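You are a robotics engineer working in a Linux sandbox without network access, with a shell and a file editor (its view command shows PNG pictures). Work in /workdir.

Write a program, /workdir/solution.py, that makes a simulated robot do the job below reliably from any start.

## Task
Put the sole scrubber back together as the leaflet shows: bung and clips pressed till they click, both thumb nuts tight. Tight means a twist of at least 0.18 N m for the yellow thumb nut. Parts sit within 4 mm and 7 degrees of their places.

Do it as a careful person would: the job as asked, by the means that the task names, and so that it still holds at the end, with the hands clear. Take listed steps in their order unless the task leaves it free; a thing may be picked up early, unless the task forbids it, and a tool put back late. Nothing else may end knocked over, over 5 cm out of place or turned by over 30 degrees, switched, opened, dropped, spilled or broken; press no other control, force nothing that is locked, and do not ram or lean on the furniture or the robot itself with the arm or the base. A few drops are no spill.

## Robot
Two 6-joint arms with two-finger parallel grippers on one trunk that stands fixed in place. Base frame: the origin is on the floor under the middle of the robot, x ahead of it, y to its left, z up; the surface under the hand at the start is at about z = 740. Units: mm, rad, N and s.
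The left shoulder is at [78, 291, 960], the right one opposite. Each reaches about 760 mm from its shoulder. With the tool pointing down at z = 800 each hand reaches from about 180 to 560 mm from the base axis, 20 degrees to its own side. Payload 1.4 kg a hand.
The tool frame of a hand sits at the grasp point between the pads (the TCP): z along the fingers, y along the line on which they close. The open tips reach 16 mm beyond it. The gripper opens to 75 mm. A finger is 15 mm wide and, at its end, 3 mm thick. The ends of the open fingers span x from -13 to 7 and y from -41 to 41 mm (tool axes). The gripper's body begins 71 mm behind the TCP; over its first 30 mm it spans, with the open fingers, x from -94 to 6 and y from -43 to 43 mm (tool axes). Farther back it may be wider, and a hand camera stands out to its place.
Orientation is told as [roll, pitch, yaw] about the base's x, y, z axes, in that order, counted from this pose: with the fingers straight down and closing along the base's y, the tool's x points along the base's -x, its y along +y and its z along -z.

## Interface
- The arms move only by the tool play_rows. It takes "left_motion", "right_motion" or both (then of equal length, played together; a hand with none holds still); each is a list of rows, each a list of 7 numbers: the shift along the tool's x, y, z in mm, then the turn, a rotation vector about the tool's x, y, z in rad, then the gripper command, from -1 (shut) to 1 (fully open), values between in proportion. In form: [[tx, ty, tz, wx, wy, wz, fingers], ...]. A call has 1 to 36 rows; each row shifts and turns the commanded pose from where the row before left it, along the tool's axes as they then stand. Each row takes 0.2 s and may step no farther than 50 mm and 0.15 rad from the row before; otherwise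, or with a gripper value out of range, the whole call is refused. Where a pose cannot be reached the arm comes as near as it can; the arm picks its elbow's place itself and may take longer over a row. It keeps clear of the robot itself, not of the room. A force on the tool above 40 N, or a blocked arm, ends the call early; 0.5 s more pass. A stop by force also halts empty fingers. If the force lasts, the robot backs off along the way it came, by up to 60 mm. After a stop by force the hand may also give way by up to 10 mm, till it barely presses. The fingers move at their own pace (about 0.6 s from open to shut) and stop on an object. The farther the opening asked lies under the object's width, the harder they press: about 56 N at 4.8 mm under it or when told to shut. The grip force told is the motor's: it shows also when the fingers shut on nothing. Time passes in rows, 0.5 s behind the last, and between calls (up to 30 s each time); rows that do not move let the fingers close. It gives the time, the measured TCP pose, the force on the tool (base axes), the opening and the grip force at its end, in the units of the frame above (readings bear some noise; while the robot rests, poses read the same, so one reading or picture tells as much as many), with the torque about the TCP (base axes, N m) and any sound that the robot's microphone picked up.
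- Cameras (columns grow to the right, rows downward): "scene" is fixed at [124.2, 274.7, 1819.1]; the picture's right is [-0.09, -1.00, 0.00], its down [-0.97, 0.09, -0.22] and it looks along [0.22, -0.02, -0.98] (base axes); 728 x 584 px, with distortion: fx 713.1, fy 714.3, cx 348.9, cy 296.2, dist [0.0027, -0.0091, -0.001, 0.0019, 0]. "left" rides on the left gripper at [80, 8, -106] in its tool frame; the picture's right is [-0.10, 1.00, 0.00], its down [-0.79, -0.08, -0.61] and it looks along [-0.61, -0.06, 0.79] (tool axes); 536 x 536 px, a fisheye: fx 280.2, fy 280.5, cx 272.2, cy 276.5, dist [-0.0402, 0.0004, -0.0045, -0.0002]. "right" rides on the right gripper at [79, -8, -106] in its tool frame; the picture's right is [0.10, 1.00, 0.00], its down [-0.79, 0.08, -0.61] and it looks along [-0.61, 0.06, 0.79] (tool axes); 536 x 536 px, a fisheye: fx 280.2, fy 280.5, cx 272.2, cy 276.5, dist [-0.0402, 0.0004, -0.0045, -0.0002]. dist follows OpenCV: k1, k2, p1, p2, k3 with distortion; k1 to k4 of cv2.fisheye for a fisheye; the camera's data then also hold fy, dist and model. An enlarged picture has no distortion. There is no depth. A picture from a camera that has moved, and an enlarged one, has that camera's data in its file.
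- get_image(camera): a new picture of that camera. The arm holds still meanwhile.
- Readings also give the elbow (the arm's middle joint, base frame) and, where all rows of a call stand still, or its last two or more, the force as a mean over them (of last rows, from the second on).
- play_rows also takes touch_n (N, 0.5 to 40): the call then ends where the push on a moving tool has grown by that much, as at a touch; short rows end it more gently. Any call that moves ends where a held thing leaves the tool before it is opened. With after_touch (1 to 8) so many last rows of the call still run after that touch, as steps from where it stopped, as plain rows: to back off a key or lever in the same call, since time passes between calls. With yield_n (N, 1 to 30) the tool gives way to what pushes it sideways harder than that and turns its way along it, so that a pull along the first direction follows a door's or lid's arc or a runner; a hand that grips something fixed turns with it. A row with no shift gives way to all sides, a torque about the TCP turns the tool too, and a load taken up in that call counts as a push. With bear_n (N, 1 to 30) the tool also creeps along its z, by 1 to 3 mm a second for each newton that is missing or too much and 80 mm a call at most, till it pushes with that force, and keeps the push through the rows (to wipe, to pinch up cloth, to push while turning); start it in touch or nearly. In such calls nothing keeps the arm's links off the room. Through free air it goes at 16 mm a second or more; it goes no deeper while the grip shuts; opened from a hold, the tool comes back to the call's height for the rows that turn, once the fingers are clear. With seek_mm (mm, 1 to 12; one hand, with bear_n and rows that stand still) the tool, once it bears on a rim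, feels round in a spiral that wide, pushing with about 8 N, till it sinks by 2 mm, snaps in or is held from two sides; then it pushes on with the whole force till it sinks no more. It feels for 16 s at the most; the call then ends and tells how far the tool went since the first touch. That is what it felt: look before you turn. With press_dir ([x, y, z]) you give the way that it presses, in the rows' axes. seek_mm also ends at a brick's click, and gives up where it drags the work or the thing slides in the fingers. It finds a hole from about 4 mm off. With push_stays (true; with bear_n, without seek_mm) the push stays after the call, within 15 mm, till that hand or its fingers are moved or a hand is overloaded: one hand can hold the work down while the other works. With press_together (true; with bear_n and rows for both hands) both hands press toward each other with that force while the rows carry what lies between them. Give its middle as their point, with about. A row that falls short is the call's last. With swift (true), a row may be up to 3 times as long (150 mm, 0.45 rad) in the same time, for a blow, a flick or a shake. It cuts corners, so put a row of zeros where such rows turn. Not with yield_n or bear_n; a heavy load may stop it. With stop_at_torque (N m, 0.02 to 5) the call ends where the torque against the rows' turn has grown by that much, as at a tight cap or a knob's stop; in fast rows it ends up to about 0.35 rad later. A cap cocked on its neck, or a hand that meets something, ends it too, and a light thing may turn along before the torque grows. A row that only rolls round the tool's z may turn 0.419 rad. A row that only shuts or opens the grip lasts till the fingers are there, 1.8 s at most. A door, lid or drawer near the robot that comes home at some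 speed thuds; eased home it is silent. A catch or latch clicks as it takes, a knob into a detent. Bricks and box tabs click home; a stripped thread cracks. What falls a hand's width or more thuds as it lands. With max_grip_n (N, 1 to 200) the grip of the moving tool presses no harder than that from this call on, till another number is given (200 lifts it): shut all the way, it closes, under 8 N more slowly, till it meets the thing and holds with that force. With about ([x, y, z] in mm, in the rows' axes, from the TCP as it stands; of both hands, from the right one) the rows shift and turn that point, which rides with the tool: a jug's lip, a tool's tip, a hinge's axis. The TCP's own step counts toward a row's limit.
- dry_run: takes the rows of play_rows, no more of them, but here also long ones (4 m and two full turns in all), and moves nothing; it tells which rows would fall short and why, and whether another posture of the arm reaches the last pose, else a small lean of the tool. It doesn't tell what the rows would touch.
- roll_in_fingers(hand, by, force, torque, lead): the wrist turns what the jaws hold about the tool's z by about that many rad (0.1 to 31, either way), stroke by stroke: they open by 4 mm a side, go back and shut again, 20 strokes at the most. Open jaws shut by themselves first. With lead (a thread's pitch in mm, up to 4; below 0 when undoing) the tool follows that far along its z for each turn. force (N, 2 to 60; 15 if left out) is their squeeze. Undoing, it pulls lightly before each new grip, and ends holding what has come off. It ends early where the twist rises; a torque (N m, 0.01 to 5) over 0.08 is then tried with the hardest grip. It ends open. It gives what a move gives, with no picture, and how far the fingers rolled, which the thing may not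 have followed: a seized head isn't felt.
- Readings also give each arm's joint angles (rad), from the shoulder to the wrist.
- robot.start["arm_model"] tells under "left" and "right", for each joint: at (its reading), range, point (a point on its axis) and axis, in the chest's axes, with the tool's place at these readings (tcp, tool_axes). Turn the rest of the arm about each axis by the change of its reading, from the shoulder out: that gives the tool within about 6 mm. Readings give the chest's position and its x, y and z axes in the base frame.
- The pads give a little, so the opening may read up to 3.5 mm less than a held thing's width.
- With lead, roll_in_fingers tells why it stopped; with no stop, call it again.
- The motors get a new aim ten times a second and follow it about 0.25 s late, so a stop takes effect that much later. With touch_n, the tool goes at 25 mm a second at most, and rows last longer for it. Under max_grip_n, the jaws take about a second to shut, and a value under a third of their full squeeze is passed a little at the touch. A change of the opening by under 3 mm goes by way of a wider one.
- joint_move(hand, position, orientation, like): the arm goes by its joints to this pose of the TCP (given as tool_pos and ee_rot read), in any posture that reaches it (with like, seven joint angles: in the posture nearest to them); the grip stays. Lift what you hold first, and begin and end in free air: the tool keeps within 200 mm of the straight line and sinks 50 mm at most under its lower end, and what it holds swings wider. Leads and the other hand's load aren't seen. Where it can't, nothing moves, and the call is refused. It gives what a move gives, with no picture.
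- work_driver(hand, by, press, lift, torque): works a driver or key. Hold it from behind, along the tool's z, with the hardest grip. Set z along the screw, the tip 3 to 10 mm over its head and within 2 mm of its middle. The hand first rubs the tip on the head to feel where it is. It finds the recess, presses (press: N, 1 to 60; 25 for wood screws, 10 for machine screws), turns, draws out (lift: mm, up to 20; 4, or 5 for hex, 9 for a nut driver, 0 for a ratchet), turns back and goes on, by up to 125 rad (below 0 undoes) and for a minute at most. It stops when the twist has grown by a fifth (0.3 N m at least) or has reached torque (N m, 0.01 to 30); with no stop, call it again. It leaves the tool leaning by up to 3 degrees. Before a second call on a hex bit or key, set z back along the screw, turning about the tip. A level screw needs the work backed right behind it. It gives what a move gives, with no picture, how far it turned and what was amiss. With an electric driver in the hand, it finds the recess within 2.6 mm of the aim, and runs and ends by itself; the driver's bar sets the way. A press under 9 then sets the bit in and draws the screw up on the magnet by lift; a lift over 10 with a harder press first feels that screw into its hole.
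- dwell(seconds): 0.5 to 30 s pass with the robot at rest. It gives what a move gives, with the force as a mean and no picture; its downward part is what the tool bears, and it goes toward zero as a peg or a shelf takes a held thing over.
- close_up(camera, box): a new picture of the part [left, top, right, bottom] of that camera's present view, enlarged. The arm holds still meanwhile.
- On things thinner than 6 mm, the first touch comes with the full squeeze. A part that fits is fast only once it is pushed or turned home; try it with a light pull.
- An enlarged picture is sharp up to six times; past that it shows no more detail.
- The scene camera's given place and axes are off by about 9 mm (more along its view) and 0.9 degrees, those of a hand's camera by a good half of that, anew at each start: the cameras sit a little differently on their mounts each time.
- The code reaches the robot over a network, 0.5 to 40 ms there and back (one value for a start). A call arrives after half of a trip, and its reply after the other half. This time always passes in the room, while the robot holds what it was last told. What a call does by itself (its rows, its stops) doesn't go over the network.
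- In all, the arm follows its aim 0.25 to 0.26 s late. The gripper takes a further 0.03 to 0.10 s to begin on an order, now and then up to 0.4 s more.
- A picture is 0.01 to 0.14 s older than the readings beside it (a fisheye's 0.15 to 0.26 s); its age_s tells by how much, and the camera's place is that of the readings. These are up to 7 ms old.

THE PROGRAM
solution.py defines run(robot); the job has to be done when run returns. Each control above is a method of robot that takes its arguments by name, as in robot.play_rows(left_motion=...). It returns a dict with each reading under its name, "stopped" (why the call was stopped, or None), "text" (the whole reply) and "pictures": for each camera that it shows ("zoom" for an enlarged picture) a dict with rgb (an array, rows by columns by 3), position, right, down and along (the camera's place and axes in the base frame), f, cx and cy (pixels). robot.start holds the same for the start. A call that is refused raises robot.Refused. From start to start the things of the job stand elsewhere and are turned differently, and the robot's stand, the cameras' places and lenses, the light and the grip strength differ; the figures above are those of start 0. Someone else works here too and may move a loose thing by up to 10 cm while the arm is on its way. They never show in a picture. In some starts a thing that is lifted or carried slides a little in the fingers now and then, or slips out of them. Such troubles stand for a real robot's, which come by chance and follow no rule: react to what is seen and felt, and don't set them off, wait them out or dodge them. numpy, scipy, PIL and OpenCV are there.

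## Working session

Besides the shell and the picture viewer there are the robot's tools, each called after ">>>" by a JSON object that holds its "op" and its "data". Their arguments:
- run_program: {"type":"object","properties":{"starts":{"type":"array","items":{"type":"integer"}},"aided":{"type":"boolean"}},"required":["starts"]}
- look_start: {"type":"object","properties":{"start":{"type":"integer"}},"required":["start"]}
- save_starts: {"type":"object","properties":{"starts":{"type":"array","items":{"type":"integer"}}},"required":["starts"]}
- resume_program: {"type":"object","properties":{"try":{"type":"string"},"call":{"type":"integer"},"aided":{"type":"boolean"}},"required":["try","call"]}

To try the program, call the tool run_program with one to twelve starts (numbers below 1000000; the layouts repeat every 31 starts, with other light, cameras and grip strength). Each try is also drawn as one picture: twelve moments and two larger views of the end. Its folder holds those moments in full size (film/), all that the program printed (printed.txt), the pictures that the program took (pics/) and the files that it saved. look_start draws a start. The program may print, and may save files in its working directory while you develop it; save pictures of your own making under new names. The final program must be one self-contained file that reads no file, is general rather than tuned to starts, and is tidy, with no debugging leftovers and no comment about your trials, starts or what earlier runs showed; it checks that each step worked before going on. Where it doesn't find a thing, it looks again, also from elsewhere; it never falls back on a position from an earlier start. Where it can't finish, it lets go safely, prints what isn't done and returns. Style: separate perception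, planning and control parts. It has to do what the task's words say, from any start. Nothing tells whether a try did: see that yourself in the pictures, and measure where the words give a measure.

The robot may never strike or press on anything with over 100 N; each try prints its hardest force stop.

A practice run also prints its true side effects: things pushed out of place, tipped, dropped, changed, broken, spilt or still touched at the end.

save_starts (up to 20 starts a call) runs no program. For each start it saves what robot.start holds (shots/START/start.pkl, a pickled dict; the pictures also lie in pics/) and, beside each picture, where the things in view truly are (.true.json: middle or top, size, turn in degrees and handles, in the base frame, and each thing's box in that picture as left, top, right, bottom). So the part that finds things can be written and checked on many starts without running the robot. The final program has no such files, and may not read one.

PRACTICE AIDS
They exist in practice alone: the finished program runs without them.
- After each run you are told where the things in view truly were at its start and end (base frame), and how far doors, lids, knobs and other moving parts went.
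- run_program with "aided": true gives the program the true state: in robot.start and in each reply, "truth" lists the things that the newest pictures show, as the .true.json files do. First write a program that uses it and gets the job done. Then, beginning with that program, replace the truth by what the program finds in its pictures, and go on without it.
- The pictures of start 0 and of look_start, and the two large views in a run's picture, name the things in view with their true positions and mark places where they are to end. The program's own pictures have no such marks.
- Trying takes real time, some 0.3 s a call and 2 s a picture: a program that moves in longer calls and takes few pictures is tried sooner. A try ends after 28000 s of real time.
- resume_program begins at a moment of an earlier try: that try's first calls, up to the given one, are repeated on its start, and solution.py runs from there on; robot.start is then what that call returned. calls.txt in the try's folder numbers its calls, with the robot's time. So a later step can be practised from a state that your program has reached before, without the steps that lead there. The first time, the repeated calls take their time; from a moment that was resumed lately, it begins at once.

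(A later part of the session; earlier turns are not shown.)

```bash
cd /workdir && cat src/t_handle.py src/z_main.py
```

```text
# =============================================================================
# Control: taking and setting parts
# =============================================================================

TAPS_PER_LOOK = 4
CLICK_FORCES = (26, 32)
CLIP_INSET = 1.0


class Handler(Station):
    """Takes parts from the table and sets them into their seats."""

    def study(self, arm, thing):
        """Looks closely at a loose thing; gives it as it lies now, or None if it is gone."""
        world, kind = self.world, thing.kind
        screens = world.screens() + world.bodies(thing)
        capture = self.look(arm)
        level = max(world.level_at(thing.middle), thing.pose(kind.corners)[:, 2].min() - 4)
        seen = identify([self.calibration.shot(capture).behind(screens)], kind, thing.middle, level, 14)
        note("study", kind.name, round(seen.score, 2), seen.middle - thing.middle)  #DEV
        world.loose.remove(thing)
        if seen.score > 0.6:
            zoom = self.zoom(capture, seen.pose(kind.corners)).behind(screens)
            fit = fit_any_rest(zoom, kind, [seen.pose, thing.pose], level)
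            show_part("rest", zoom, kind, fit, seen.pose)  #DEV
            if fit.share > 0.27:
                world.loose.append(Thing(kind, fit.pose, max(seen.score, 0.9)))
                return world.loose[-1]
        world.doubted.append(thing)
        self.last_seen = thing.middle
        world.take_in([self.calibration.shot(capture).behind(world.screens())], kind)
        return None

    def take(self, thing, pick):
        """Picks a thing up; gives it as Held, or None if it wasn't where it was expected or wasn't caught."""
        arm = self.arms[pick.grasp.hand]
        arm.asked = pick.opening
        self.travel(arm, pick.path()[-1])
        seen = self.study(arm, thing)
        if seen is None or np.linalg.norm(seen.middle - thing.middle) > 20:
            return None
        planned, pick = pick, self.planner(seen).best_pick(seen, pick.grasp, pick.tool)
        if pick is None or pick.tool.gap(planned.tool)[1] > 0.5:
            return None
        on, above, top = pick.path()
        arm.asked = pick.opening
        arm.glide([top, above])
        arm.settle(above, PAD, 1.2, tries=2)
        arm.glide([on], 5)
        arm.settle(on, PAD, 1.2, tries=2)
        note("at part", on.inv()(arm.tool.p), np.degrees(on.gap(arm.tool)[1]).round(2))  #DEV
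        grip = arm.tool.inv() @ on @ pick.held.grip
        if on.gap(arm.tool)[0] < 4:
            arm.grip(0)
            note("gripped", arm.opening, "of", pick.held.width, on.inv()(arm.tool.p), arm.reply[arm.hand + "_grasp_force"])  #DEV
        if not -5 < arm.opening - pick.held.width < 2:
            arm.grip(pick.opening)
            arm.relax()
            arm.glide([above, top])
            return None
        self.world.loose.remove(seen)
        self.held = dataclasses.replace(pick.held, grip=grip.shifted((0, -grip(seen.kind.middle)[1], 0)))
        arm.relax()
        arm.glide([above, top])
        return self.held

    def inspect(self, held):
        """Looks at the scrubber and at the held part, and tells how far that part lay from where it was thought to."""
        arm, kind = self.arms[held.hand], held.kind
        capture = self.look(arm, [(kind.body, arm.tool @ held.grip)])
        expected = arm.tool @ held.grip
        zoom = self.zoom(capture, expected(kind.corners)).behind(self.world.screens())
        fit = fit_held(zoom, kind, arm.tool, held.grip)
        show_part("held", zoom, kind, fit, expected, [(SCRUBBER_BODY + [drum(7.4, (-53, -52), centre=(0, WELL_Y))], Pose())])  #DEV
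        if fit.share < 0.2:
            return 0.0
        held.grip = arm.tool.inv() @ fit.pose
        distance, angle = kind.gap(expected, fit.pose)
        return distance + 100 * angle

    def bring(self, held, seat):
        """Carries a part over a seat and sees how it lies; gives the seat as it is best turned for that, or None."""
        arm, kind, hover = self.arms[held.hand], held.kind, None
        for _ in range(3):
            turned, cost = self.planner().best_place(held, seat, hover)
            if cost == np.inf:
                return None
            hover = held.tool_for(turned, hover_height(kind, seat))
            self.travel(arm, hover, held.grip(kind.skin))
            if self.inspect(held) < 12:
                return turned
        return None

    def offset(self, held, seat):
        return self.arms[held.hand].tool(held.grip.p) - seat.p

    def enter_upright(self, held, aim):
        """Lines a held part up just over its opening and lets it a little way in."""
        arm, kind = self.arms[held.hand], held.kind
        if kind is CLIP:
            aim = aim.shifted((-CLIP_INSET * np.sign(aim.p[0]), 0, 0))
        arm.glide([held.tool_for(aim, kind.entry + 7)], 8)
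        arm.settle(held.tool_for(aim, kind.entry + 3.5), held.grip.p, 0.6, 3, max(kind.shape.size / 2, 50))
        state(self, arm, held, aim, "settled")  #DEV
        arm.feel_along([held.tool_for(aim, min(kind.entry - 8, kind.inside - 4))], 2.5)

    def enter_by_corner(self, held, aim):
        """Dips a corner of a close-fitting plate into its opening, slides it against both walls and levels it there."""
        arm, mouth, half = self.arms[held.hand], aim.shifted(UP * held.kind.entry), held.kind.corners.max(axis=0) * (1, 1, 0)
        ways = []
        for side in grid((-1, 1), (-1, 1), [0]):
            leaning = mouth.turned(np.cross(UP, side * 4 / (half + UP)), mouth.p + side * half)
            poses = [leaning.shifted(side * along + UP * z) for along, z in ((-2.5, 9), (-2.5, 4), (-2.5, -4), (6, -4))]
            ways.append([held.tool_for(pose) for pose in (*poses, mouth.shifted(side * 6 - UP * 12))])
        over, near, *inward = ways[self.planner().costs(arm.hand, ways, held.width).argmin()]
        arm.glide([over], 8)
        arm.settle(near, held.grip.p, 0.7, 3, 100)
        state(self, arm, held, aim, "settled")  #DEV
        arm.feel_along(inward, 3)

    def press_home(self, held, seat):
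        """Presses a part that is in its opening down, and tells whether it went home."""
        arm, kind = self.arms[held.hand], held.kind
        arm.sounds.clear()
        arm.push(held.tool_for(seat), held.grip.p, -3 * UP)
        state(self, arm, held, seat, "lowered")  #DEV
        for force in CLICK_FORCES if kind.clicks else (10,):
            if arm.latched() if kind.clicks else self.offset(held, seat)[2] < 3:
                break
            arm.push(held.tool_for(seat), held.grip.p, -force * UP)
            state(self, arm, held, seat, f"pressed {force}")  #DEV
            if self.offset(held, seat)[2] > 3.5:
                break
        arm.relax()
        state(self, arm, held, seat, "relaxed")  #DEV
        return arm.latched() if kind.clicks else self.offset(held, seat)[2] < 5

    def set_in(self, held, seat, landings):
        """Feels for a seat's opening and takes a part home; notes where it landed in vain, and tells whether it is home."""
        arm, kind = self.arms[held.hand], held.kind
        for _ in range(TAPS_PER_LOOK):
            aim = seat.shifted(next_tap(kind, landings))
            (self.enter_by_corner if kind is SIEVE else self.enter_upright)(held, aim)
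            state(self, arm, held, seat, "entered")  #DEV
            landing = self.offset(held, seat)
            if landing[2] < kind.inside and self.press_home(held, seat):
                return True
            landings.append(aim.p - seat.p if kind in (SIEVE, CLIP) else landing)
            arm.relax()
            arm.feel_along([arm.tool.shifted(UP * (kind.entry + 8 - self.offset(held, seat)[2]))], 6)
            if landing[2] < kind.inside < kind.entry:
                break
        arm.glide([held.tool_for(seat, hover_height(kind, seat))])
        return False

    def let_go(self, held, rise):
        arm = self.arms[held.hand]
        arm.relax()
        arm.grip(min(held.width + 2 * RELEASE_GAP, WIDE_OPEN))
        self.held = None
        arm.glide([arm.tool.shifted(UP * rise)])

    def set_down(self, held, pose):
        """Sets a held part down on the table."""
        arm, kind = self.arms[held.hand], held.kind
        self.travel(arm, held.tool_for(pose, STOPOVER_HEIGHT), held.grip(kind.skin))
        self.inspect(held)
        arm.glide([held.tool_for(pose, 10)])
        arm.settle(held.tool_for(pose, 6), held.grip.p, 1.5, tries=2)
        arm.feel_along([held.tool_for(pose, -5)], 2.5)
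        state(self, arm, held, pose, "set down")  #DEV
        self.world.loose.append(Thing(kind, pose, 1.0))
        self.let_go(held, STOPOVER_HEIGHT + 10)

    def view_seated(self, arm, kind, seat):
        """A fit of a part that should sit in a seat, from where the hand stands."""
        capture = self.look(arm, [(kind.body, seat)])
        others = [(solids, pose) for solids, pose in self.world.screens() if solids is not kind.body]
        zoom = self.zoom(capture, seat(kind.corners)).behind(others)
        fit = fit_seated(zoom, kind, seat)
        show_part("done", zoom, kind, fit, seat)  #DEV
        tell_truth(self, kind)  #DEV
        return fit


# =============================================================================
# The job
# =============================================================================

ATTEMPTS = 16
LOOKS_PER_GRIP = 3


class Job(Handler):
    """Puts the parts in, one after the other, and copes with what goes wrong."""

    def mount(self, kind):
        """Gets one more part of a kind into a seat, and gives that seat."""
        done, stalled = len(self.world.seated), None
        for _ in range(ATTEMPTS):
            try:
                if stalled:
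                    self.recover(stalled)
                stalled = None
                if len(self.world.seated) == done:
                    self.advance(kind)
                if len(self.world.seated) > done:
                    return self.world.seated[-1][1]
            except Stopped as stop:
                stalled = stop.arm
        raise Unfinished(f"the {kind.name} would not go into its place")

    def advance(self, kind):
        """Takes a part, unless one is held, and brings it to its seat or to a stopover."""
        if not self.held:
            thing, pick, self.goal = self.choose(kind)
            if not self.take(thing, pick):
                return
        if self.goal in kind.seats:
            self.fit_in(self.held, self.goal)
        else:
            self.set_down(self.held, self.goal)

    def choose(self, kind):
        """The thing to take next, how to take it and where to; what lies on the scrubber comes first."""
        world, seats = self.world, self.world.free_seats(kind)
        for thorough in (False, True):
            if thorough or world.lacks(kind):
                self.search_for(kind, thorough)
            options = []
            for thing in world.candidates(kind)[:len(seats)]:
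                cost, pick, goal = self.planner(thing).choose(thing, seats)
                note("PLAN", kind.name, thing.middle, "cost %.1f" % cost, pick and (pick.grasp.hand, round(math.degrees(pick.grasp.tilt)), pick.opening, pick.grasp.hold.tips), goal and goal.p)  #DEV
                cost += 20 * (world.level_at(thing.middle) <= BOARD_TOP) + 40 * (world.credit(thing) < 0.7)
                options += [(cost, thing, pick, goal)] if pick else []
            if options:
                return min(options, key=cost_of)[1:]
        raise Unfinished(f"no {kind.name} was found where a hand can take it")

    def fit_in(self, held, seat):
        """Sets a held part into a seat and lets it go; failing that, makes a place on the table its goal."""
        landings = []
        for _ in range(LOOKS_PER_GRIP):
            grip, turned = held.grip, self.bring(held, seat)
            checkpoint("hover", self)  #DEV
            if turned is None:
                break
            if grip.gap(held.grip)[0] > 1.5:
                landings.clear()
            if self.set_in(held, turned, landings):
                self.world.seated.append((held.kind, seat))
                self.let_go(held, hover_height(held.kind, seat))
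                self.confirm(self.arms[held.hand], held.kind, turned)
                return
        self.goal = self.planner().best_stopover([(0.0, held)], self.world.free_seats(held.kind))[2] or seat

    def confirm(self, arm, kind, seat):
        """Looks whether the part that was set in last sits right, and counts it as loose again if it doesn't."""
        fit = self.view_seated(arm, kind, seat)
        if fit.share < 0.25 and self.look_from_above(seat(kind.middle)):
            fit = self.view_seated(self.busy, kind, seat)
        distance, angle = kind.gap(seat, fit.pose)
        if fit.share > 0.45 and (distance > 4 or angle > math.radians(7)):
            self.world.seated.pop()
            self.world.loose.append(Thing(kind, fit.pose, 1.0))
        elif fit.share < 0.2 and not kind.clicks:
            self.world.seated.pop()
            self.last_seen = seat.p

    def recover(self, arm):
        """Gets a hand clear after a stop, and notes it if its part has slipped out."""
        note("RECOVER", arm.hand, arm.opening, arm.tool.p)  #DEV
        if self.held:
            arm.grip(0)
        if self.held and arm.opening < 0.5 * self.held.width:
            self.last_seen, self.held = arm.tool(self.held.grip.p), None
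        if not self.held:
            arm.grip(min(arm.opening + 2 * RELEASE_GAP, WIDE_OPEN))
        arm.glide([arm.tool.shifted(UP * np.clip(STUD_TOP + 30 - arm.tool.p[2], 0, 40))])

    def finish(self):
        """Sets down whatever is still held, and takes the hands clear."""
        for _ in range(3):
            try:
                if self.held:
                    pose = self.planner().best_stopover([(0.0, self.held)], self.held.kind.seats)[2]
                    self.set_down(self.held, pose) if pose else self.let_go(self.held, 0)
                for arm in self.arms.values():
                    self.park(arm)
                return
            except Stopped as stop:
                with contextlib.suppress(Stopped):
                    self.recover(stop.arm)


def run(robot):
    job, remaining = Job(robot), [kind for kind in STEPS for _ in kind.seats]
    try:
        job.survey()
        while remaining:
            checkpoint("step", job, remaining)  #DEV
            seat = job.mount(remaining[0])
            if remaining[0] is NUT:
                job.tighten(seat)
            remaining.pop(0)
    except (Unfinished, Stopped, robot.Refused) as trouble:
        print(f"Stopped early: {trouble}. Not done: {', '.join(kind.name for kind in remaining)}.")
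    job.finish()
```

```bash
cd /workdir && cat src/p_plan.py
```

```text
# =============================================================================
# Planning
# =============================================================================

TILTS = np.radians(np.arange(-45, 76, 7.5))
TIP_CORNERS = np.array([(7, 0, 16), (-6, 0, 16), (-20, 0, 0)], float)
GAPS = ((10.0, 0.0), (6.0, 0.3), (3.5, 0.9))
RELEASE_GAP = 3.5
LEAST_SLACK = 5.0
STOPOVER_HEIGHT = 30.0
AWKWARD, DEAD_END = 2.5, 10.0
STROKE_STEP, STROKE_STEPS, STROKE_OPENING = math.radians(7.5), 16, 41.0
CLEAR_SIGHT = unit(vec(-0.3, 0, 1))


@functools.lru_cache(maxsize=None)
def gripper_skin(opening):
    """Points all over the gripper, and the room in mm that each should keep."""
    fingers = [solid.skin(5 if solid.middle[2] > -13 else 9) for solid in finger_solids(opening)]
    rest = [solid.skin(15) for solid in palm_solids(opening) + CAMERA_SOLIDS + [ROLL_MOTOR]]
    points = np.vstack(fingers + rest)
    return points, np.clip(2.5 + 0.1 * (16 - points[:, 2]), 2.5, 12), len(rest[-1])


def hold_pose(hold, tilt):
    """The tool's pose in a part's frame when it holds the part with a tilt."""
    tool = tool_pose(np.zeros(3), hold.yaw, tilt)
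    tool = tool.shifted(-tool(PAD))
    return tool.shifted(UP * (hold.tips - tool(TIP_CORNERS)[:, 2].min()))


def backed_off(tool):
    return tool.shifted(-45 * tool.R[:, 2])


@dataclass
class Held:
    """A part in a hand, with its pose in the tool's frame."""
    kind: Kind
    hand: str
    width: float
    grip: Pose

    def tool_for(self, pose, height=0.0):
        return pose.shifted(UP * height) @ self.grip.inv()


@dataclass
class Grasp:
    """A hand, a hold and a tilt for a kind of part."""
    kind: Kind
    hand: str
    hold: Hold
    tilt: float

    @property
    def cost(self):
        return self.hold.cost + 0.8 * abs(self.tilt - 0.25)

    def held(self, lift=np.zeros(3)):
        """The part as this grasp holds it, with the tool shifted along the part's axes."""
        return Held(self.kind, self.hand, self.hold.width, hold_pose(self.hold, self.tilt).shifted(lift).inv())


def grasps_of(kind):
    ways = itertools.product(HANDS, [hold for hold in kind.holds if hold.tips is not None], TILTS)
    return sorted((Grasp(kind, *way) for way in ways), key=lambda grasp: grasp.cost)


@dataclass
class Pick:
    """How to take a thing: the tool's pose on it, the shifts that it comes by and goes by, and the fingers' opening.

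    A pick that is `askew` has a hold instead of a grasp; the closing fingers turn the thing into line.
    """
    grasp: object
    held: Held
    tool: Pose
    way_in: list
    way_out: list
    opening: float
    cost: float

    @property
    def askew(self):
        return isinstance(self.grasp, Hold)

    def along(self, way):
        return [self.tool.shifted(shift) for shift in way]


def bite(points):
    """How deep points in the tool's frame lie within the outline of the pads."""
    x, z = points[..., 0], points[..., 2]
    return np.min([16 - z, z + 19, 7 - x, 0.745 * (x + 6) - 0.667 * (z - 16)], axis=0)


def skewed_grips(kind, hold, settings):
    """Tool poses in a part's frame, as stacks of turns and places, and what each costs for being skew or shallow.

    A setting tells which of the part's alike turns is meant, the swivel, incline and tilt of the tool, and the place
    of its pad's middle: across the hold's face, along the closing line, and in height.
    """
    frames = np.array(kind.alike)[settings[:, 0].astype(int)] @ turn_z(hold.yaw)
    turns = Rotation.from_euler("ZXY", settings[:, 1:4]).as_matrix() @ TOOL_DOWN
    places = settings[:, 4:] - turns @ PAD
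    face = grid(np.linspace(*hold.across, 9), [-hold.width / 2, hold.width / 2], np.linspace(*hold.height, 9))
    depth = bite((face - places[:, None]) @ turns).reshape(-1, 9, 2, 9).max(axis=(1, 3)).min(axis=1)
    skew = np.linalg.norm(settings[:, 1:3] * kind.telling[[2, 0]] * (1, 1.6), axis=1)
    cost = hold.cost + 2.5 * skew ** 2 + np.clip(1.6 - depth / 4.5, 0, 1) + 0.1 * np.abs(settings[:, 5])
    return frames @ turns, np.einsum("nij,nj->ni", frames, places), np.where(depth > 3, cost, np.inf)


class Planner:
    """Chooses grips and paths that the arms reach and that keep clear of all that is known."""

    def __init__(self, calibration, world, without=None, besides=()):
        self.calibration, self.world = calibration, world
        placed = [*world.obstacles(without), (TRUNK, calibration.stand()), *((thing.kind.body, thing.pose) for thing in besides)]
        self.solids = [solid.placed(pose) for solids, pose in placed for solid in solids]

    def distance(self, points, enough, table=TABLE - 2):
        """Each point's distance from the table and the obstacles, as far as it is below `enough`."""
        flat = points.reshape(-1, 3).astype(np.float32)
        columns = np.ascontiguousarray(flat.T)
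        distance = np.minimum(columns[2] - table, enough)
        for solid in self.solids:
            low, high = solid.corners.min(axis=0) - enough, solid.corners.max(axis=0) + enough
            near = np.nonzero((columns[2] < high[2]) & (columns[0] > low[0]) & (columns[0] < high[0])
                              & (columns[1] > low[1]) & (columns[1] < high[1]))[0]
            distance[near] = np.minimum(distance[near], solid.depth(flat[near]))
        return distance.reshape(points.shape[:-1])

    def clearance(self, tools, joints, opening, load=None, least=0.0):
        """The share of the wanted room that the gripper and its load keep at each tool pose, 1 being all of it."""
        skin, wanted, motor = gripper_skin(round(opening))
        points = np.repeat(skin[None], len(tools), axis=0)
        unroll = Rotation.from_rotvec(joints[:, 5:] * UP * self.calibration.arms["left"].roll_sense).as_matrix()
        points[:, -motor:] = (points[:, -motor:] - ROLL_AXIS) @ unroll + ROLL_AXIS
        if load is not None:
            points = np.concatenate([points, np.repeat(load[None], len(tools), axis=0)], axis=1)
            wanted = np.concatenate([wanted, np.full(len(load), 2.0)])
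        points = points @ np.array([tool.R.T for tool in tools]) + np.array([tool.p for tool in tools])[:, None]
        wanted = np.maximum(wanted, least)
        return np.minimum((self.distance(points, wanted.max()) / wanted).min(axis=1), 1)

    def costs(self, hand, chains, opening):
        """What it costs to pass through each chain of tool poses, for want of reach and room (inf: impossible)."""
        joints, slack = self.calibration.solve(hand, [tool for chain in chains for tool in chain])
        joints, slack = joints.reshape(len(chains), -1, 6), slack.reshape(len(chains), -1).min(axis=1)
        across, down = np.array([chain[0].R[2, 1:] for chain in chains]).T
        room = np.where((slack > LEAST_SLACK) & (down < -0.3), 1.0, 0.0)
        for stage in range(joints.shape[1]):
            alive = np.nonzero(room > 0.2)[0]
            if len(alive):
                tools = [chains[index][stage] for index in alive]
                room[alive] = np.minimum(room[alive], self.clearance(tools, joints[alive, stage], opening))
        posture = 0.05 * np.abs(joints[:, 0, 5]) + 0.1 * np.abs(joints[:, 0, 4] - math.pi / 2) + 0.6 * np.abs(across)
        return np.where(room > 0.2, 3 * (1 - room) + np.clip(1 - slack / 30, 0, 1) + posture, np.inf)

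    def best_pick(self, thing, grasp, near=None):
        """The cheapest way to take a thing with a grasp, or None."""
        kind, heights = thing.kind, thing.pose(thing.kind.corners)[:, 2]
        ways = []
        for part in (thing.pose @ Pose(R) for R in kind.alike):
            tool = grasp.held().tool_for(part)
            lift = max(heights.min() + 3 - tool(TIP_CORNERS)[:, 2].min(), 0)
            if lift < 6 and tool.R[2, 2] < -0.45 and abs(tool.R[2, 1]) < (0.6 if kind is ROLLER else 0.3):
                ways.append((grasp.held(lift * part.R[2]), tool.shifted(UP * lift)))
        best = None
        for gap, gap_cost in GAPS if ways else ():
            opening = min(grasp.hold.width + 2 * gap, WIDE_OPEN)
            picks = []
            for held, tool in ways:
                rise = max(heights.max() - tool(TIP_CORNERS)[:, 2].min() + 10, 32)
                cost = gap_cost + grasp.cost + (3 * near.gap(tool)[1] if near else 0)
                for slant, extra in ((UP, 0), (tool.R[:, 2] / tool.R[2, 2], 0.3)):
                    way = [UP * 12, UP * 12 + slant * rise]
                    picks.append(Pick(grasp, held, tool, way, way, opening, cost + extra))
            chains = [pick.along([0, pick.way_in[1] / 2, pick.way_in[1]]) for pick in picks]
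            for pick, cost in zip(picks, self.costs(grasp.hand, chains, opening)):
                pick.cost += cost
            for pick in sorted(picks, key=lambda pick: pick.cost):
                if pick.cost >= (best.cost if best else np.inf):
                    break
                if self.lifts_freely(thing, pick):
                    best = pick
            if best and best.cost < grasp.cost + 0.5:
                break
        return best

    def lifts_freely(self, thing, pick):
        """Whether the palm spares the thing, and the thing comes out without brushing anything."""
        skin = thing.pose(thing.kind.skin)
        in_tool = pick.tool.inv()(skin)
        if min(solid.depth(in_tool).min() for solid in palm_solids(round(pick.opening))) < 6:
            return False
        distance = self.distance(np.stack([skin + shift for shift in np.linspace(*pick.way_out, 3)]), 4.0)
        return distance[1:].min() >= min(distance[0].min() - 0.5, 3.0)

    def pick_askew(self, thing, hand, hold, near=None):
        """The cheapest way to get any grip on a thing by a hold, found by sampling; or None."""
        kind, random = thing.kind, np.random.default_rng(0)
        around = Planner(self.calibration, self.world, thing, [thing])
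        low = (0, -0.6, -0.5, -math.pi, hold.across[0] - 4, 0, hold.height[0] - 4)
        high = (len(kind.alike), 0.6, 0.5, math.pi, hold.across[1] + 4, 0, hold.height[1] + 4)
        settings = random.uniform(low, high, (40000, 7))
        R, p, costs = skewed_grips(kind, hold, settings)
        R, p = thing.pose.R @ R, thing.pose(p)
        fitting = np.isfinite(costs) & (R[:, 2, 2] < -0.3) & (np.abs(R[:, 2, 1]) < (0.95 if kind is ROLLER else 0.5))
        if near:
            fitting &= np.einsum("nij,ij->n", R, near.R) > 1 + 2 * math.cos(0.45)
        if fitting.any():
            fitting[fitting] = self.calibration.solve(hand, list(map(Pose, R[fitting], p[fitting])))[1] > 0
        settings, ranked = settings[fitting][:2500], []
        for scatter in (1, 0.6, 0.3, 0) if len(settings) else ():
            ranked = sorted(ranked + around.rate_askew(thing, hand, hold, settings), key=lambda pair: pair[0].cost)
            if not ranked:
                break
            settings = np.repeat([setting for _, setting in ranked[:12]], 40, axis=0)
            settings += scatter * random.normal(0, (0, 0.07, 0.07, 0.07, 2, 1, 2), settings.shape)
        return next((pick for pick in (self.with_way_out(thing, pick) for pick, _ in ranked[:40]) if pick), None)

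    def rate_askew(self, thing, hand, hold, settings):
        """The picks that some settings give, each with its setting, as far as the open fingers get there."""
        R, p, costs = skewed_grips(thing.kind, hold, settings)
        top, rated = thing.pose(thing.kind.corners)[:, 2].max(), []
        tools = [thing.pose @ Pose(*pose) for pose in zip(R, p)]
        for gap, gap_cost in GAPS:
            opening = min(hold.width + 2 * gap, WIDE_OPEN)
            on = costs + gap_cost + self.costs(hand, [[tool] for tool in tools], opening)
            picks = []
            for index in np.argsort(on)[:min(np.isfinite(on).sum(), 60)]:
                tool, setting = tools[index], settings[index]
                R, p, _ = skewed_grips(thing.kind, hold, setting[None] * (1, 0, 0, 1, 1, 0, 1))
                held = Held(thing.kind, hand, hold.width, Pose(R[0], p[0]).inv())
                for slant in (-tool.R[:, 2], unit(UP - tool.R[:, 1] * tool.R[2, 1])):
                    length = np.clip((top + 10 - tool(TIP_CORNERS)[:, 2].min()) / slant[2], 40, 60)
                    picks.append((Pick(hold, held, tool, [slant * 12, slant * length], [], opening, costs[index] + gap_cost), setting))
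            chains = [pick.along([0, *pick.way_in, sum(pick.way_in) / 2]) for pick, _ in picks]
            for (pick, setting), cost in zip(picks, self.costs(hand, chains, opening) if picks else ()):
                pick.cost += cost
                rated += [(pick, setting)] if cost < np.inf else []
        return rated

    def with_way_out(self, thing, pick):
        """A pick with the straightest way up that frees the thing, or None."""
        inward = unit((self.calibration.stand()(self.calibration.arms[pick.held.hand].foot) - pick.tool.p) * (1, 1, 0))
        for slant in (UP, UP + 0.15 * inward, UP + 0.4 * inward, pick.way_in[0] / pick.way_in[0][2]):
            pick.way_out = [slant * 12, slant * 45]
            chain = pick.along(np.linspace(*pick.way_out, 3))
            if self.costs(pick.held.hand, [chain], pick.held.width)[0] < np.inf and self.lifts_freely(thing, pick):
                return pick
        return None

    def lowering_costs(self, held, poses, height):
        """What it costs to lower a held part from a height into each of some poses, and to let it go."""
        chains = [[held.tool_for(pose, z) for z in np.linspace(0, height, 2 + int(height / 35))] for pose in poses]
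        level = [abs(chain[0].R[2, 1]) < 0.6 for chain in chains]
        return np.where(level, self.costs(held.hand, chains, held.width + 2 * RELEASE_GAP), np.inf)

    def best_place(self, held, seat, near=None):
        """The cheapest turn of a seat for a held part, and its cost."""
        turned = [seat @ Pose(R) for R in held.kind.alike]
        costs = self.lowering_costs(held, turned, hover_height(held.kind, seat))
        costs += [0.5 * near.gap(held.tool_for(pose))[1] if near else 0 for pose in turned]
        return turned[costs.argmin()], costs.min()

    def choose(self, thing, seats):
        """The cheapest way on for a thing: its cost, a Pick, and one of the seats or else a stopover."""
        picks, best = [], (np.inf, None, None)
        for grasp in grasps_of(thing.kind):
            pick = self.best_pick(thing, grasp) if grasp.cost < best[0] else None
            picks += [pick] if pick else []
            for seat in seats if pick and pick.cost < best[0] else ():
                best = min(best, (pick.cost + self.best_place(pick.held, seat)[1], pick, seat), key=cost_of)
        picks = best_few(picks, lambda pick: (pick.cost, pick.grasp))
        if not picks or picks[0].cost > AWKWARD:
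            holds = {hold.width: hold for hold in thing.kind.holds[::-1]}.values()
            picks += filter(None, (self.pick_askew(thing, hand, hold) for hand in HANDS for hold in holds))
            picks.sort(key=lambda pick: pick.cost)
        if picks and best[0] > picks[0].cost + 2:
            cost, index, pose = self.best_stopover([(pick.cost, pick.held) for pick in picks], seats)
            best = min(best, (cost + 1, picks[index], pose), key=cost_of)
        return best

    def best_stopover(self, ways, seats):
        """Where on the table a part is best set down, to be gripped anew for one of some seats.

        It can be held in several `ways`, each with its cost. Gives the cost, the way's index and the part's pose.
        """
        kind = ways[0][1].kind
        onward = [(grasp.cost + min(self.best_place(grasp.held(), seat)[1] for seat in seats), grasp) for grasp in grasps_of(kind)]
        onward = [(cost, grasp.held()) for cost, grasp in best_few(onward, lambda pair: pair) if cost < np.inf]
        good_enough = ways[0][0] + min(map(cost_of, onward), default=DEAD_END) + 0.8
        best, spots = (np.inf, 0, None), self.free_spots(kind, [held.hand for _, held in ways[:1] + onward[:1]])
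        for rest in kind.rests:
            for x, y, _ in spots:
                poses = [kind.resting(yaw @ rest @ flip, x, y, TABLE) for flip in TWO_WAYS for yaw in ROUND]
                down = np.array([cost + self.lowering_costs(held, poses, STOPOVER_HEIGHT) for cost, held in ways])
                if down.min() >= best[0]:
                    continue
                up = np.full(len(poses), DEAD_END + ways[0][0] + poses[0].lean)
                for cost, held in onward:
                    up = np.minimum(up, cost + self.lowering_costs(held, poses, STOPOVER_HEIGHT + 15))
                up = up.min() if kind.alike is ROUND and rest is kind.rests[0] else np.minimum(up, np.roll(up, len(ROUND)))
                way, index = np.unravel_index((down + up).argmin(), down.shape)
                best = min(best, ((down + up).min(), way, poses[index]), key=cost_of)
                if best[0] < good_enough:
                    return best
            if best[0] < DEAD_END + ways[0][0]:
                break
        return best

    def free_spots(self, kind, hands):
        """Places on the table with room for a part, those in easy reach of some hands first."""
        spots = grid(*(np.arange(*span, 35) for span in TABLE_TOP), [TABLE + 4])
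        room = kind.shape.size / 2 + 28
        spots = spots[on_table(spots, kind.shape.size / 2 + 15) & (self.distance(spots, room, -np.inf) >= room)]
        feet = [self.calibration.stand()(self.calibration.arms[hand].foot) for hand in hands]
        awkward = sum((np.linalg.norm((spots - foot)[:, :2], axis=1) - 400) ** 2 for foot in feet)
        return spots[np.argsort(awkward)[:40]]

    def best_stroke(self, seat):
        """The cheapest long clockwise stroke round a seated nut: its cost, the hand, and the tool's poses."""
        best = np.inf, None, None
        for grasp in grasps_of(NUT):
            if grasp.cost > best[0]:
                break
            tools = [grasp.held().tool_for(seat @ Pose(turn_z(-angle))) for angle in np.arange(0, 6.28, STROKE_STEP)]
            along = self.costs(grasp.hand, [[tool, tool.shifted(UP * 4)] for tool in tools], STROKE_OPENING)
            worst = self.costs(grasp.hand, [[backed_off(tool)] for tool in tools], STROKE_OPENING)
            for count in range(1, STROKE_STEPS + 2):
                worst = np.maximum(worst, np.roll(along, 1 - count))
                first = worst.argmin()
                cost = grasp.cost + worst[first] + 2.5 * (STROKE_STEPS + 1) / count
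                best = min(best, (cost, grasp.hand, (2 * tools)[first:first + count]), key=cost_of) if count > 4 else best
        return best

    def first_free(self, hand, tools, room):
        """The first of some tool poses that the arm reaches and that keeps so much room, or None."""
        joints, slack = self.calibration.solve(hand, tools)
        for tool, angles in itertools.compress(zip(tools, joints), slack > 2 * LEAST_SLACK):
            if self.clearance([tool], angles[None], WIDE_OPEN, least=room)[0] >= 1:
                return tool
        return None

    def lookout(self, hand, target, earlier=()):
        """A tool pose whose camera looks down on a target, unlike some earlier ones, or None."""
        toward = target - self.calibration.stand()(self.calibration.arms[hand].foot)
        bearing, options = math.atan2(toward[1], toward[0]), []
        for swing, tilt, distance in grid(both_ways(1.2, 0.4), np.arange(-0.45, 0.7, 0.18), range(290, 520, 45)):
            tool = tool_pose(np.zeros(3), bearing + swing, tilt)
            tool = tool.shifted(target - tool(self.calibration.mounts[hand].p + distance * CLEAR_SIGHT))
            cost = distance / 250 + abs(tilt + 0.1) + 0.2 * abs(swing)
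            cost += sum(max(1.5 - np.linalg.norm(other.p - tool.p) / 100, 0) for other in earlier)
            if tool.p[2] > STUD_TOP + 45:
                options.append((cost, tool))
        return self.first_free(hand, [tool for _, tool in sorted(options, key=lambda option: option[0])], 45)

    def parking(self, hand):
        """A tool pose that leaves the table to the other arm."""
        foot = self.calibration.arms[hand].foot
        bearings = np.sign(foot[1]) * vec(1.1, 0.9, 1.3, 1.5, 0.7, 1.7, 0.5)
        tools = [self.calibration.stand() @ tool_pose((*(foot + turn_z(bearing)[:, 0] * 235)[:2], 1015), bearing)
                 for bearing in bearings]
        return self.first_free(hand, tools, 70) or self.first_free(hand, tools, 35) or tools[0]

    def route(self, hand, start, goal, opening, load=None):
        """Joint angles to pass through from one set to another, and the share of the wanted room that they keep."""
        ends = [start, goal]
        tools = [self.calibration.tool(hand, joints) for joints in ends]
        enough = self.clearance(tools, np.array(ends), opening, load, 14).min() - 0.05
        ways = [[], *([a] for end in tools for a in self.raised(hand, end))]
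        ways += [[a, b] for a in self.raised(hand, tools[0]) for b in self.raised(hand, tools[1])]
        ways = sorted(([start, *way, goal] for way in ways), key=lambda way: sum(map(joint_gap, way, way[1:])))
        rooms, best, best_room = {}, None, -np.inf
        for way in ways:
            room = 1.0
            for a, b in zip(way, way[1:]):
                key = a.tobytes(), b.tobytes()
                if key not in rooms and room > best_room:
                    joints = np.linspace(a, b, math.ceil(joint_gap(a, b) / 18) + 2)
                    rooms[key] = self.clearance([self.calibration.tool(hand, q) for q in joints], joints, opening, load, 14).min()
                room = min(room, rooms.get(key, -np.inf))
            if room > best_room:
                best, best_room = way, room
            if room >= enough:
                break
        return best, best_room

    def raised(self, hand, tool):
        """Joint angles that hold the tool higher, and nearer to the arm's foot where that is needed."""
        inward = unit((self.calibration.stand()(self.calibration.arms[hand].foot) - tool.p) * (1, 1, 0))
        found = []
        for height in (z for z in (30, 75, 120, 165, 215) if z > tool.p[2] - 20):
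            pulls = [tool.shifted(UP * (height - tool.p[2]) + inward * pull) for pull in (0, 25, 50, 90, 140, 200, -50, -100)]
            joints, slack = self.calibration.solve(hand, pulls)
            found += list(joints[slack > LEAST_SLACK][[0, 2] if (slack > LEAST_SLACK).sum() > 2 else slice(1)])
        return found


def cost_of(option):
    return option[0]


def best_few(options, cost_and_grasp):
    """The cheapest option for each hand, hold and rough tilt, the cheapest first."""
    kept = {}
    for option in sorted(options, key=lambda option: cost_and_grasp(option)[0]):
        grasp = cost_and_grasp(option)[1]
        kept.setdefault((grasp.hand, grasp.hold, grasp.tilt // 0.39), option)
    return list(kept.values())[:6]


def next_tap(kind, landings):
    """The likeliest offset of an opening from its expected place, after a part has missed it at some offsets."""
    offsets = level_shifts(6, 0.25)
    chance = 1 / (1 + np.sum(offsets ** 2, axis=1) / 6) ** 2
    for landing in landings:
        chance *= 1 - 0.92 * np.exp(-0.7 * np.sum(((offsets - landing)[:, :2] / kind.play) ** 2, axis=1) ** 2)
    return offsets[chance.argmax()]


def joint_gap(a, b):
    """About how many mm the gripper goes between two sets of joint angles."""
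    return np.linalg.norm((b - a) * (450, 450, 400, 250, 200, 130))


def hover_height(kind, seat):
    """How far above its seat a part waits before it goes in."""
    return max(kind.entry, -seat.p[2] + 5) + 16
```

```bash
cd /workdir && cat src/r_control.py src/s_survey.py
```

```text
# =============================================================================
# Control: arms and cameras
# =============================================================================

STIFFNESS = vec(80, 80, 80, 11, 11, 11)
FRICTION = np.radians([0.45, 0.85, 0.6, 0.5, 0.52, 0.45])
BACKLASH = np.radians([0.14, 0.04, 0, 0, 0.07, 0.05])
STICKING = np.radians([0.06, 0.15, 0.15, 0.05, 0.05, 0.1])
ROWS_PER_CALL = 36
NO_LOAD = np.zeros(6)


class Stopped(Exception):
    """The robot ended an arm's move early."""

    def __init__(self, arm, why):
        super().__init__(why)
        self.arm = arm


class Arm:
    """One soft arm. Its commands lead the joints by what friction and any wanted push take."""

    def __init__(self, robot, hand, calibration):
        self.robot, self.hand, self.calibration = robot, hand, calibration
        self.kinematics = calibration.arms[hand]
        self.command = read_pose(robot.start, hand)
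        self.joints = self.kinematics.joints_of(self.command)
        self.aim, self.sense, self.bend = self.joints.copy(), np.zeros(6), np.zeros(6)
        self.leads = np.stack([-FRICTION, FRICTION])
        self.opening = self.asked = robot.start[hand + "_opening"]
        self.sounds = []

    @property
    def tool(self):
        return self.calibration.tool(self.hand, self.joints)

    def joints_for(self, tools):
        return self.calibration.solve(self.hand, tools)[0]

    def slopes(self, joints, point):
        """How a point of the tool (mm) and the tool's turn (rad) change with each joint."""
        tool = self.calibration.tool(self.hand, joints)
        others = [self.calibration.tool(self.hand, joints + step) for step in np.eye(6) * 1e-4]
        return np.array([[*(other(point) - tool(point)), *rotvec_of(other.R @ tool.R.T)] for other in others]).T / 1e-4

    def bend_for(self, point, force, torque=(0, 0, 0)):
        """How far the command must lead the joints for a point of the tool to exert a force and a torque."""
        return self.slopes(self.joints, point).T @ np.concatenate([np.divide(force, 1000), torque]) / STIFFNESS

    def lead(self):
        return self.leads.mean(axis=0) + self.sense * (self.leads[1] - self.leads[0]) / 2

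    def row_to(self, joints):
        """The rows that bring the command to some joint angles."""
        start, goal = self.command, self.kinematics.tool_at(np.clip(joints, *(self.kinematics.limits + (0.004, -0.004)).T))
        distance, angle = start.gap(goal)
        count = max(math.ceil(distance / 49), math.ceil(angle / 0.147), 1)
        rows = []
        for share in np.arange(1, count + 1) / count:
            pose = start.toward(goal, share)
            step, self.command = self.command.inv() @ pose, pose
            rows.append([*map(float, step.p), *map(float, rotvec_of(step.R)), self.fingers()])
        return rows

    def fingers(self):
        return float(np.clip(2 * self.asked / WIDE_OPEN - 1, -1, 1))

    def still(self, count):
        return [[0.0] * 6 + [self.fingers()]] * count

    def rows_along(self, path, bend=NO_LOAD):
        """The rows that take the joints through a path, while the bend changes evenly to a new one."""
        rows = []
        for joints, share in zip(path, np.arange(1, len(path) + 1) / len(path)):
            self.sense = np.clip(self.sense + (joints - self.aim) / 0.0004, -1, 1)
            self.aim = joints
            rows += self.row_to(joints + self.lead() + self.bend + share * (bend - self.bend))
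        self.bend = bend
        return rows

    def play(self, rows, **options):
        for first in range(0, len(rows), ROWS_PER_CALL):
            reply = self.robot.play_rows(**{self.hand + "_motion": rows[first:first + ROWS_PER_CALL]}, **options)
            self.take_in(reply)
            if reply["stopped"]:
                self.command, self.aim = read_pose(reply, self.hand), self.joints
                self.sense, self.bend = np.zeros(6), NO_LOAD
                raise Stopped(self, reply["stopped"])

    def take_in(self, reply):
        read = self.kinematics.joints_of(read_pose(reply, self.hand))
        before, self.joints = self.joints, np.clip(self.joints, read - BACKLASH, read + BACKLASH)
        self.calibration.moved(self.hand, np.abs(self.joints - before))
        self.opening = reply[self.hand + "_opening"]
        self.sounds += re.findall(r"[a-z]+", str(reply.get("heard") or ""))
        self.reply = reply  #DEV

    def latched(self):
        """Whether a catch was heard to take, and not to let go since."""
        return [sound for sound in self.sounds if sound in ("snap", "pop")][-1:] == ["snap"]

    def swing(self, way, pace=40.0):
        """Goes through free air by way of some joint angles, at up to `pace` mm a row."""
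        way = np.array([self.aim, *way])
        marks = np.cumsum([0, *map(joint_gap, way, way[1:])])
        ramp = np.arange(1, 200)
        count = next(n for n in ramp if np.minimum(np.minimum(ramp[:n], ramp[:n][::-1]) / 3, 1).sum() * pace >= marks[-1])
        steps = np.minimum(np.minimum(ramp[:count], ramp[:count][::-1]) / 3, 1)
        along = np.cumsum(steps) / steps.sum() * marks[-1]
        self.go_freely(np.stack([np.interp(along, marks, column) for column in way.T], 1))

    def glide(self, tools, pace=10.0):
        """Goes through free air along straight lines between tool poses."""
        self.go_freely(self.line(tools, pace))

    def line(self, tools, pace):
        """Joint angles along straight lines from the present aim through some tool poses."""
        poses = [self.calibration.tool(self.hand, self.aim)]
        for tool in tools:
            start = poses[-1]
            distance, angle = start.gap(tool)
            count = max(math.ceil((distance + 150 * angle) / pace), 1)
            poses += [start.toward(tool, share) for share in np.arange(1, count + 1) / count]
        return self.joints_for(poses[1:])

    def go_freely(self, path):
        """Follows a path without touching anything, and learns how far the command had to lead."""
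        driven = np.abs(path[-1] - self.aim) > 1e-4
        self.play(self.rows_along(path) + self.still(1))
        short = np.clip(self.aim - self.joints, -0.03, 0.03) * driven
        self.leads += 0.6 * short * np.stack([self.sense < -0.5, self.sense > 0.5])
        self.leads += 0.15 * short * np.stack([self.sense > 0.5, self.sense < -0.5])

    def settle(self, tool, point, within, tries=5, radius=50):
        """Brings a point of the tool, with all in a radius, to a pose; leaves sticky joints alone where it can."""
        weights = vec(1, 1, 0.4, 50, 50, radius)
        for _ in range(tries):
            now = self.tool
            miss = np.concatenate([tool(point) - now(point), rotvec_of(tool.R @ now.R.T)]) * weights
            if np.linalg.norm(miss) < within:
                return
            slopes = self.slopes(self.joints, point) * weights[:, None]
            free = np.abs(np.linalg.lstsq(slopes, miss, rcond=1e-3)[0]) > STICKING
            free[3:5] = True
            step = np.zeros(6)
            step[free] = np.linalg.lstsq(slopes[:, free], miss, rcond=1e-3)[0]
            self.aim = self.joints
            self.sense[~free] = 0
            self.go_freely([self.joints + step])

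    def feel_along(self, tools, pace):
        """Aims along straight lines between tool poses, and gives way to whatever it meets."""
        self.play(self.rows_along(self.line(tools, pace)) + self.still(1))

    def push(self, tool, point, force):
        """Aims for a tool pose while building up a force at a point of the tool."""
        path = self.line([tool], 5)
        bend = self.bend_for(point, force)
        count = math.ceil(joint_gap(bend, self.bend) / 12)
        path = np.vstack([path, np.repeat(path[-1:], max(count - len(path), 0), axis=0)])
        self.play(self.rows_along(path, bend) + self.still(1))

    def relax(self):
        """Takes all strain out of the arm where it stands."""
        strain = self.aim + self.bend - self.joints
        self.aim, self.sense, self.bend = self.joints, np.zeros(6), strain
        self.play(self.rows_along([self.joints] * math.ceil(joint_gap(strain, 0) / 15 + 0.01)) + self.still(1))

    def grip(self, opening, force=200):
        self.asked = opening
        self.play(self.still(2), max_grip_n=force)


class Eyes:
    """Takes the cameras' pictures."""

    def __init__(self, robot, calibration):
        self.robot, self.calibration = robot, calibration

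    def capture(self, arm, picture=None):
        picture = picture or self.robot.get_image(camera=arm.hand)["pictures"][arm.hand]
        return Capture(arm.hand, arm.joints, arm.opening, picture, white_of(picture["rgb"]))

    def close_up(self, capture, points, margin):
        """An enlarged part of a capture that shows some points."""
        view = self.calibration.shot(capture).view
        pixels = view.project(points)
        half = np.clip(np.ptp(pixels, axis=0).max() / 2 + margin, view.size[0] / 12, view.size[0] / 2)
        middle = np.clip((pixels.min(axis=0) + pixels.max(axis=0)) / 2, half, np.subtract(view.size, half))
        box = [float(value) for value in (*(middle - half), *(middle + half))]
        picture = self.robot.close_up(camera=capture.hand, box=box)["pictures"]["zoom"]
        zoom = View(picture)
        probes = grid(*(np.arange(8, size - 8, 8) for size in zoom.size))
        wide = view.pixels_of(zoom.rays_of(probes))
        ratio = [sample(zoom.rgb[..., k], probes).mean() / sample(view.rgb[..., k], wide).mean() for k in range(3)]
        return Capture(capture.hand, capture.joints, capture.opening, picture, capture.white * np.float32(ratio))

    def overview(self, picture=None):
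        picture = picture or self.robot.get_image(camera="scene")["pictures"]["scene"]
        view = View(picture)
        view.pose = self.calibration.stand() @ view.pose
        return Shot(view, white_of(view.rgb), [(TRUNK, self.calibration.stand())])


# =============================================================================
# Control: moving about and looking round
# =============================================================================

SIGHTS = ((0, 0, -20), (-270, -40, TABLE), (270, -30, TABLE), (110, 150, TABLE), (0, -160, TABLE))


class Unfinished(Exception):
    """The job can't be carried on."""


class Station:
    """The robot at its table: its arms and eyes, and what it has learnt through them."""

    def __init__(self, robot):
        self.robot = robot
        self.calibration = Calibration(robot.start)
        self.world = World()
        self.eyes = Eyes(robot, self.calibration)
        self.arms = {hand: Arm(robot, hand, self.calibration) for hand in HANDS}
        self.parked = set()
        self.busy = self.held = self.goal = self.last_seen = None

    def planner(self, without=None):
        return Planner(self.calibration, self.world, without)

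    def travel(self, arm, tool, load=None):
        """Takes a hand to a pose by a clear way, once the other one is out of it."""
        for other in self.arms.values():
            if other is not arm:
                self.park(other)
        self.parked.discard(arm.hand)
        self.busy = arm
        self.swing_to(arm, tool, load)

    def swing_to(self, arm, tool, load=None):
        way, room = self.planner().route(arm.hand, arm.aim, arm.joints_for([tool])[0], arm.asked, load)
        note("route", arm.hand, len(way), round(room, 2))  #DEV
        arm.swing(way[1:])

    def park(self, arm):
        if arm.hand not in self.parked:
            self.swing_to(arm, self.planner().parking(arm.hand))
            self.parked.add(arm.hand)

    def look(self, arm, screens=()):
        """A new capture, after the calibration has learnt from it."""
        capture = self.eyes.capture(arm)
        self.sight_scrubber(capture, screens)
        return capture

    def zoom(self, capture, points):
        return self.calibration.shot(self.eyes.close_up(capture, points, 20))

    def sight_scrubber(self, capture, screens=()):
        shot = self.calibration.shot(capture).behind([*self.world.assembled(), *screens])
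        fit = fit_scrubber(shot, self.calibration.doubt(capture))
        used = fit.share > 0.6 and fit.amount > (15 if fit.share > 0.8 else 40) and self.calibration.observe(capture, fit)
        show_scrubber(self, capture, shot, fit, used)  #DEV
        return used

    def overview(self):
        """The scene camera's shot, set right by the scrubber where it shows that."""
        shot = self.eyes.overview()
        fit = fit_scrubber(shot.behind(self.world.assembled()), 0.025, 0.01)
        note("overview", round(fit.share, 2), round(fit.amount), fit.pose.twist)  #DEV
        if fit.share > 0.5:
            shot.view.pose = fit.pose.inv() @ shot.view.pose
        return shot

    def locate_scrubber(self):
        """Finds the scrubber roughly, turning the arms aside for another look if need be. Gives the hands' captures."""
        captures = [self.eyes.capture(arm, self.robot.start["pictures"][hand]) for hand, arm in self.arms.items()]
        shots = [self.eyes.overview(self.robot.start["pictures"]["scene"]), *map(self.calibration.shot, captures)]
        for bearing in (0.3, -0.3, 0.8, None):
            pose, score = max(map(find_scrubber, shots), key=score_of)
            note("scrubber", pose.p, round(math.degrees(pose.yaw)), round(score, 2))  #DEV
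            if score > 0.68:
                self.calibration.set_scrubber(pose)
                return captures
            if bearing is None:
                raise Unfinished("the scrubber was not found")
            for arm in self.arms.values():
                foot, yaw = arm.kinematics.foot, bearing * np.sign(arm.kinematics.foot[1])
                tool = tool_pose((*(foot + turn_z(yaw)[:, 0] * 290)[:2], 1050), yaw, 0.3)
                arm.swing([arm.kinematics.joints_of(tool)])
                captures.append(self.eyes.capture(arm))
            shots = [self.eyes.overview(), *map(self.calibration.shot, captures[-2:])]

    def survey(self):
        """Looks over the table with both hands, sets the calibration right and notes all things."""
        captures = self.locate_scrubber()
        planner = self.planner()
        for hand, arm in self.arms.items():
            for tool in filter(None, (planner.lookout(hand, vec(*sight)) for sight in SIGHTS)):
                self.travel(arm, tool)
                captures.append(self.eyes.capture(arm))
            self.park(arm)
            captures.append(self.eyes.capture(arm))
            fingers = fit_fingers(self.calibration, [capture for capture in captures if capture.hand == hand])
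            note("fingers", hand, round(fingers.share, 2), fingers.pose.twist)  #DEV
            if fingers.share > 0.6:
                self.calibration.set_camera(hand, fingers)
        unused = [capture for capture in sorted(captures, key=self.off_centre) if not self.sight_scrubber(capture)]
        if len(unused) == len(captures):
            raise Unfinished("the scrubber was not seen clearly")
        shots = [self.overview(), *map(self.calibration.shot, captures)]
        self.world.take_stock(shots)
        show_world(self, shots)  #DEV

    def look_from_above(self, place, earlier=()):
        """Takes a hand to where its camera looks down on a place, the busy one if it can; gives the tool's pose or None."""
        planner = self.planner()
        for arm in sorted(self.arms.values(), key=lambda arm: arm is not self.busy):
            tool = planner.lookout(arm.hand, place, earlier)
            if tool:
                arm.asked = WIDE_OPEN
                self.travel(arm, tool)
                return tool
        return None

    def search_for(self, kind, thorough):
        """Looks for things of a kind, first round where one was last seen, until none is lacking or else everywhere."""
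        world, places, earlier = self.world, [vec(*sight) for sight in SIGHTS], []
        if self.last_seen is not None:
            places = [self.last_seen + step for step in vec((0, 0, 0), (0, 0, 0), (90, 0, 0), (-90, 0, 0))] + places
        for count, place in enumerate(places):
            if count == 2:
                for arm in self.arms.values():
                    self.park(arm)
                world.take_in([self.overview().behind(world.screens())], kind)
            if not thorough and not world.lacks(kind):
                return
            tool = self.look_from_above(vec(*place[:2], world.level_at(place)), earlier)
            if tool:
                earlier.append(tool)
                capture = self.look(self.busy)
                world.take_in([self.calibration.shot(capture).behind(world.screens())], kind)
                show_world(self, [self.calibration.shot(capture)], [kind])  #DEV

    def off_centre(self, capture):
        """The angle between the scrubber and the clearest part of a capture's view."""
        camera, tool = (get(capture.hand, capture.joints) for get in (self.calibration.camera, self.calibration.tool))
        return math.acos(-unit(camera.p) @ tool.R @ CLEAR_SIGHT)
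```

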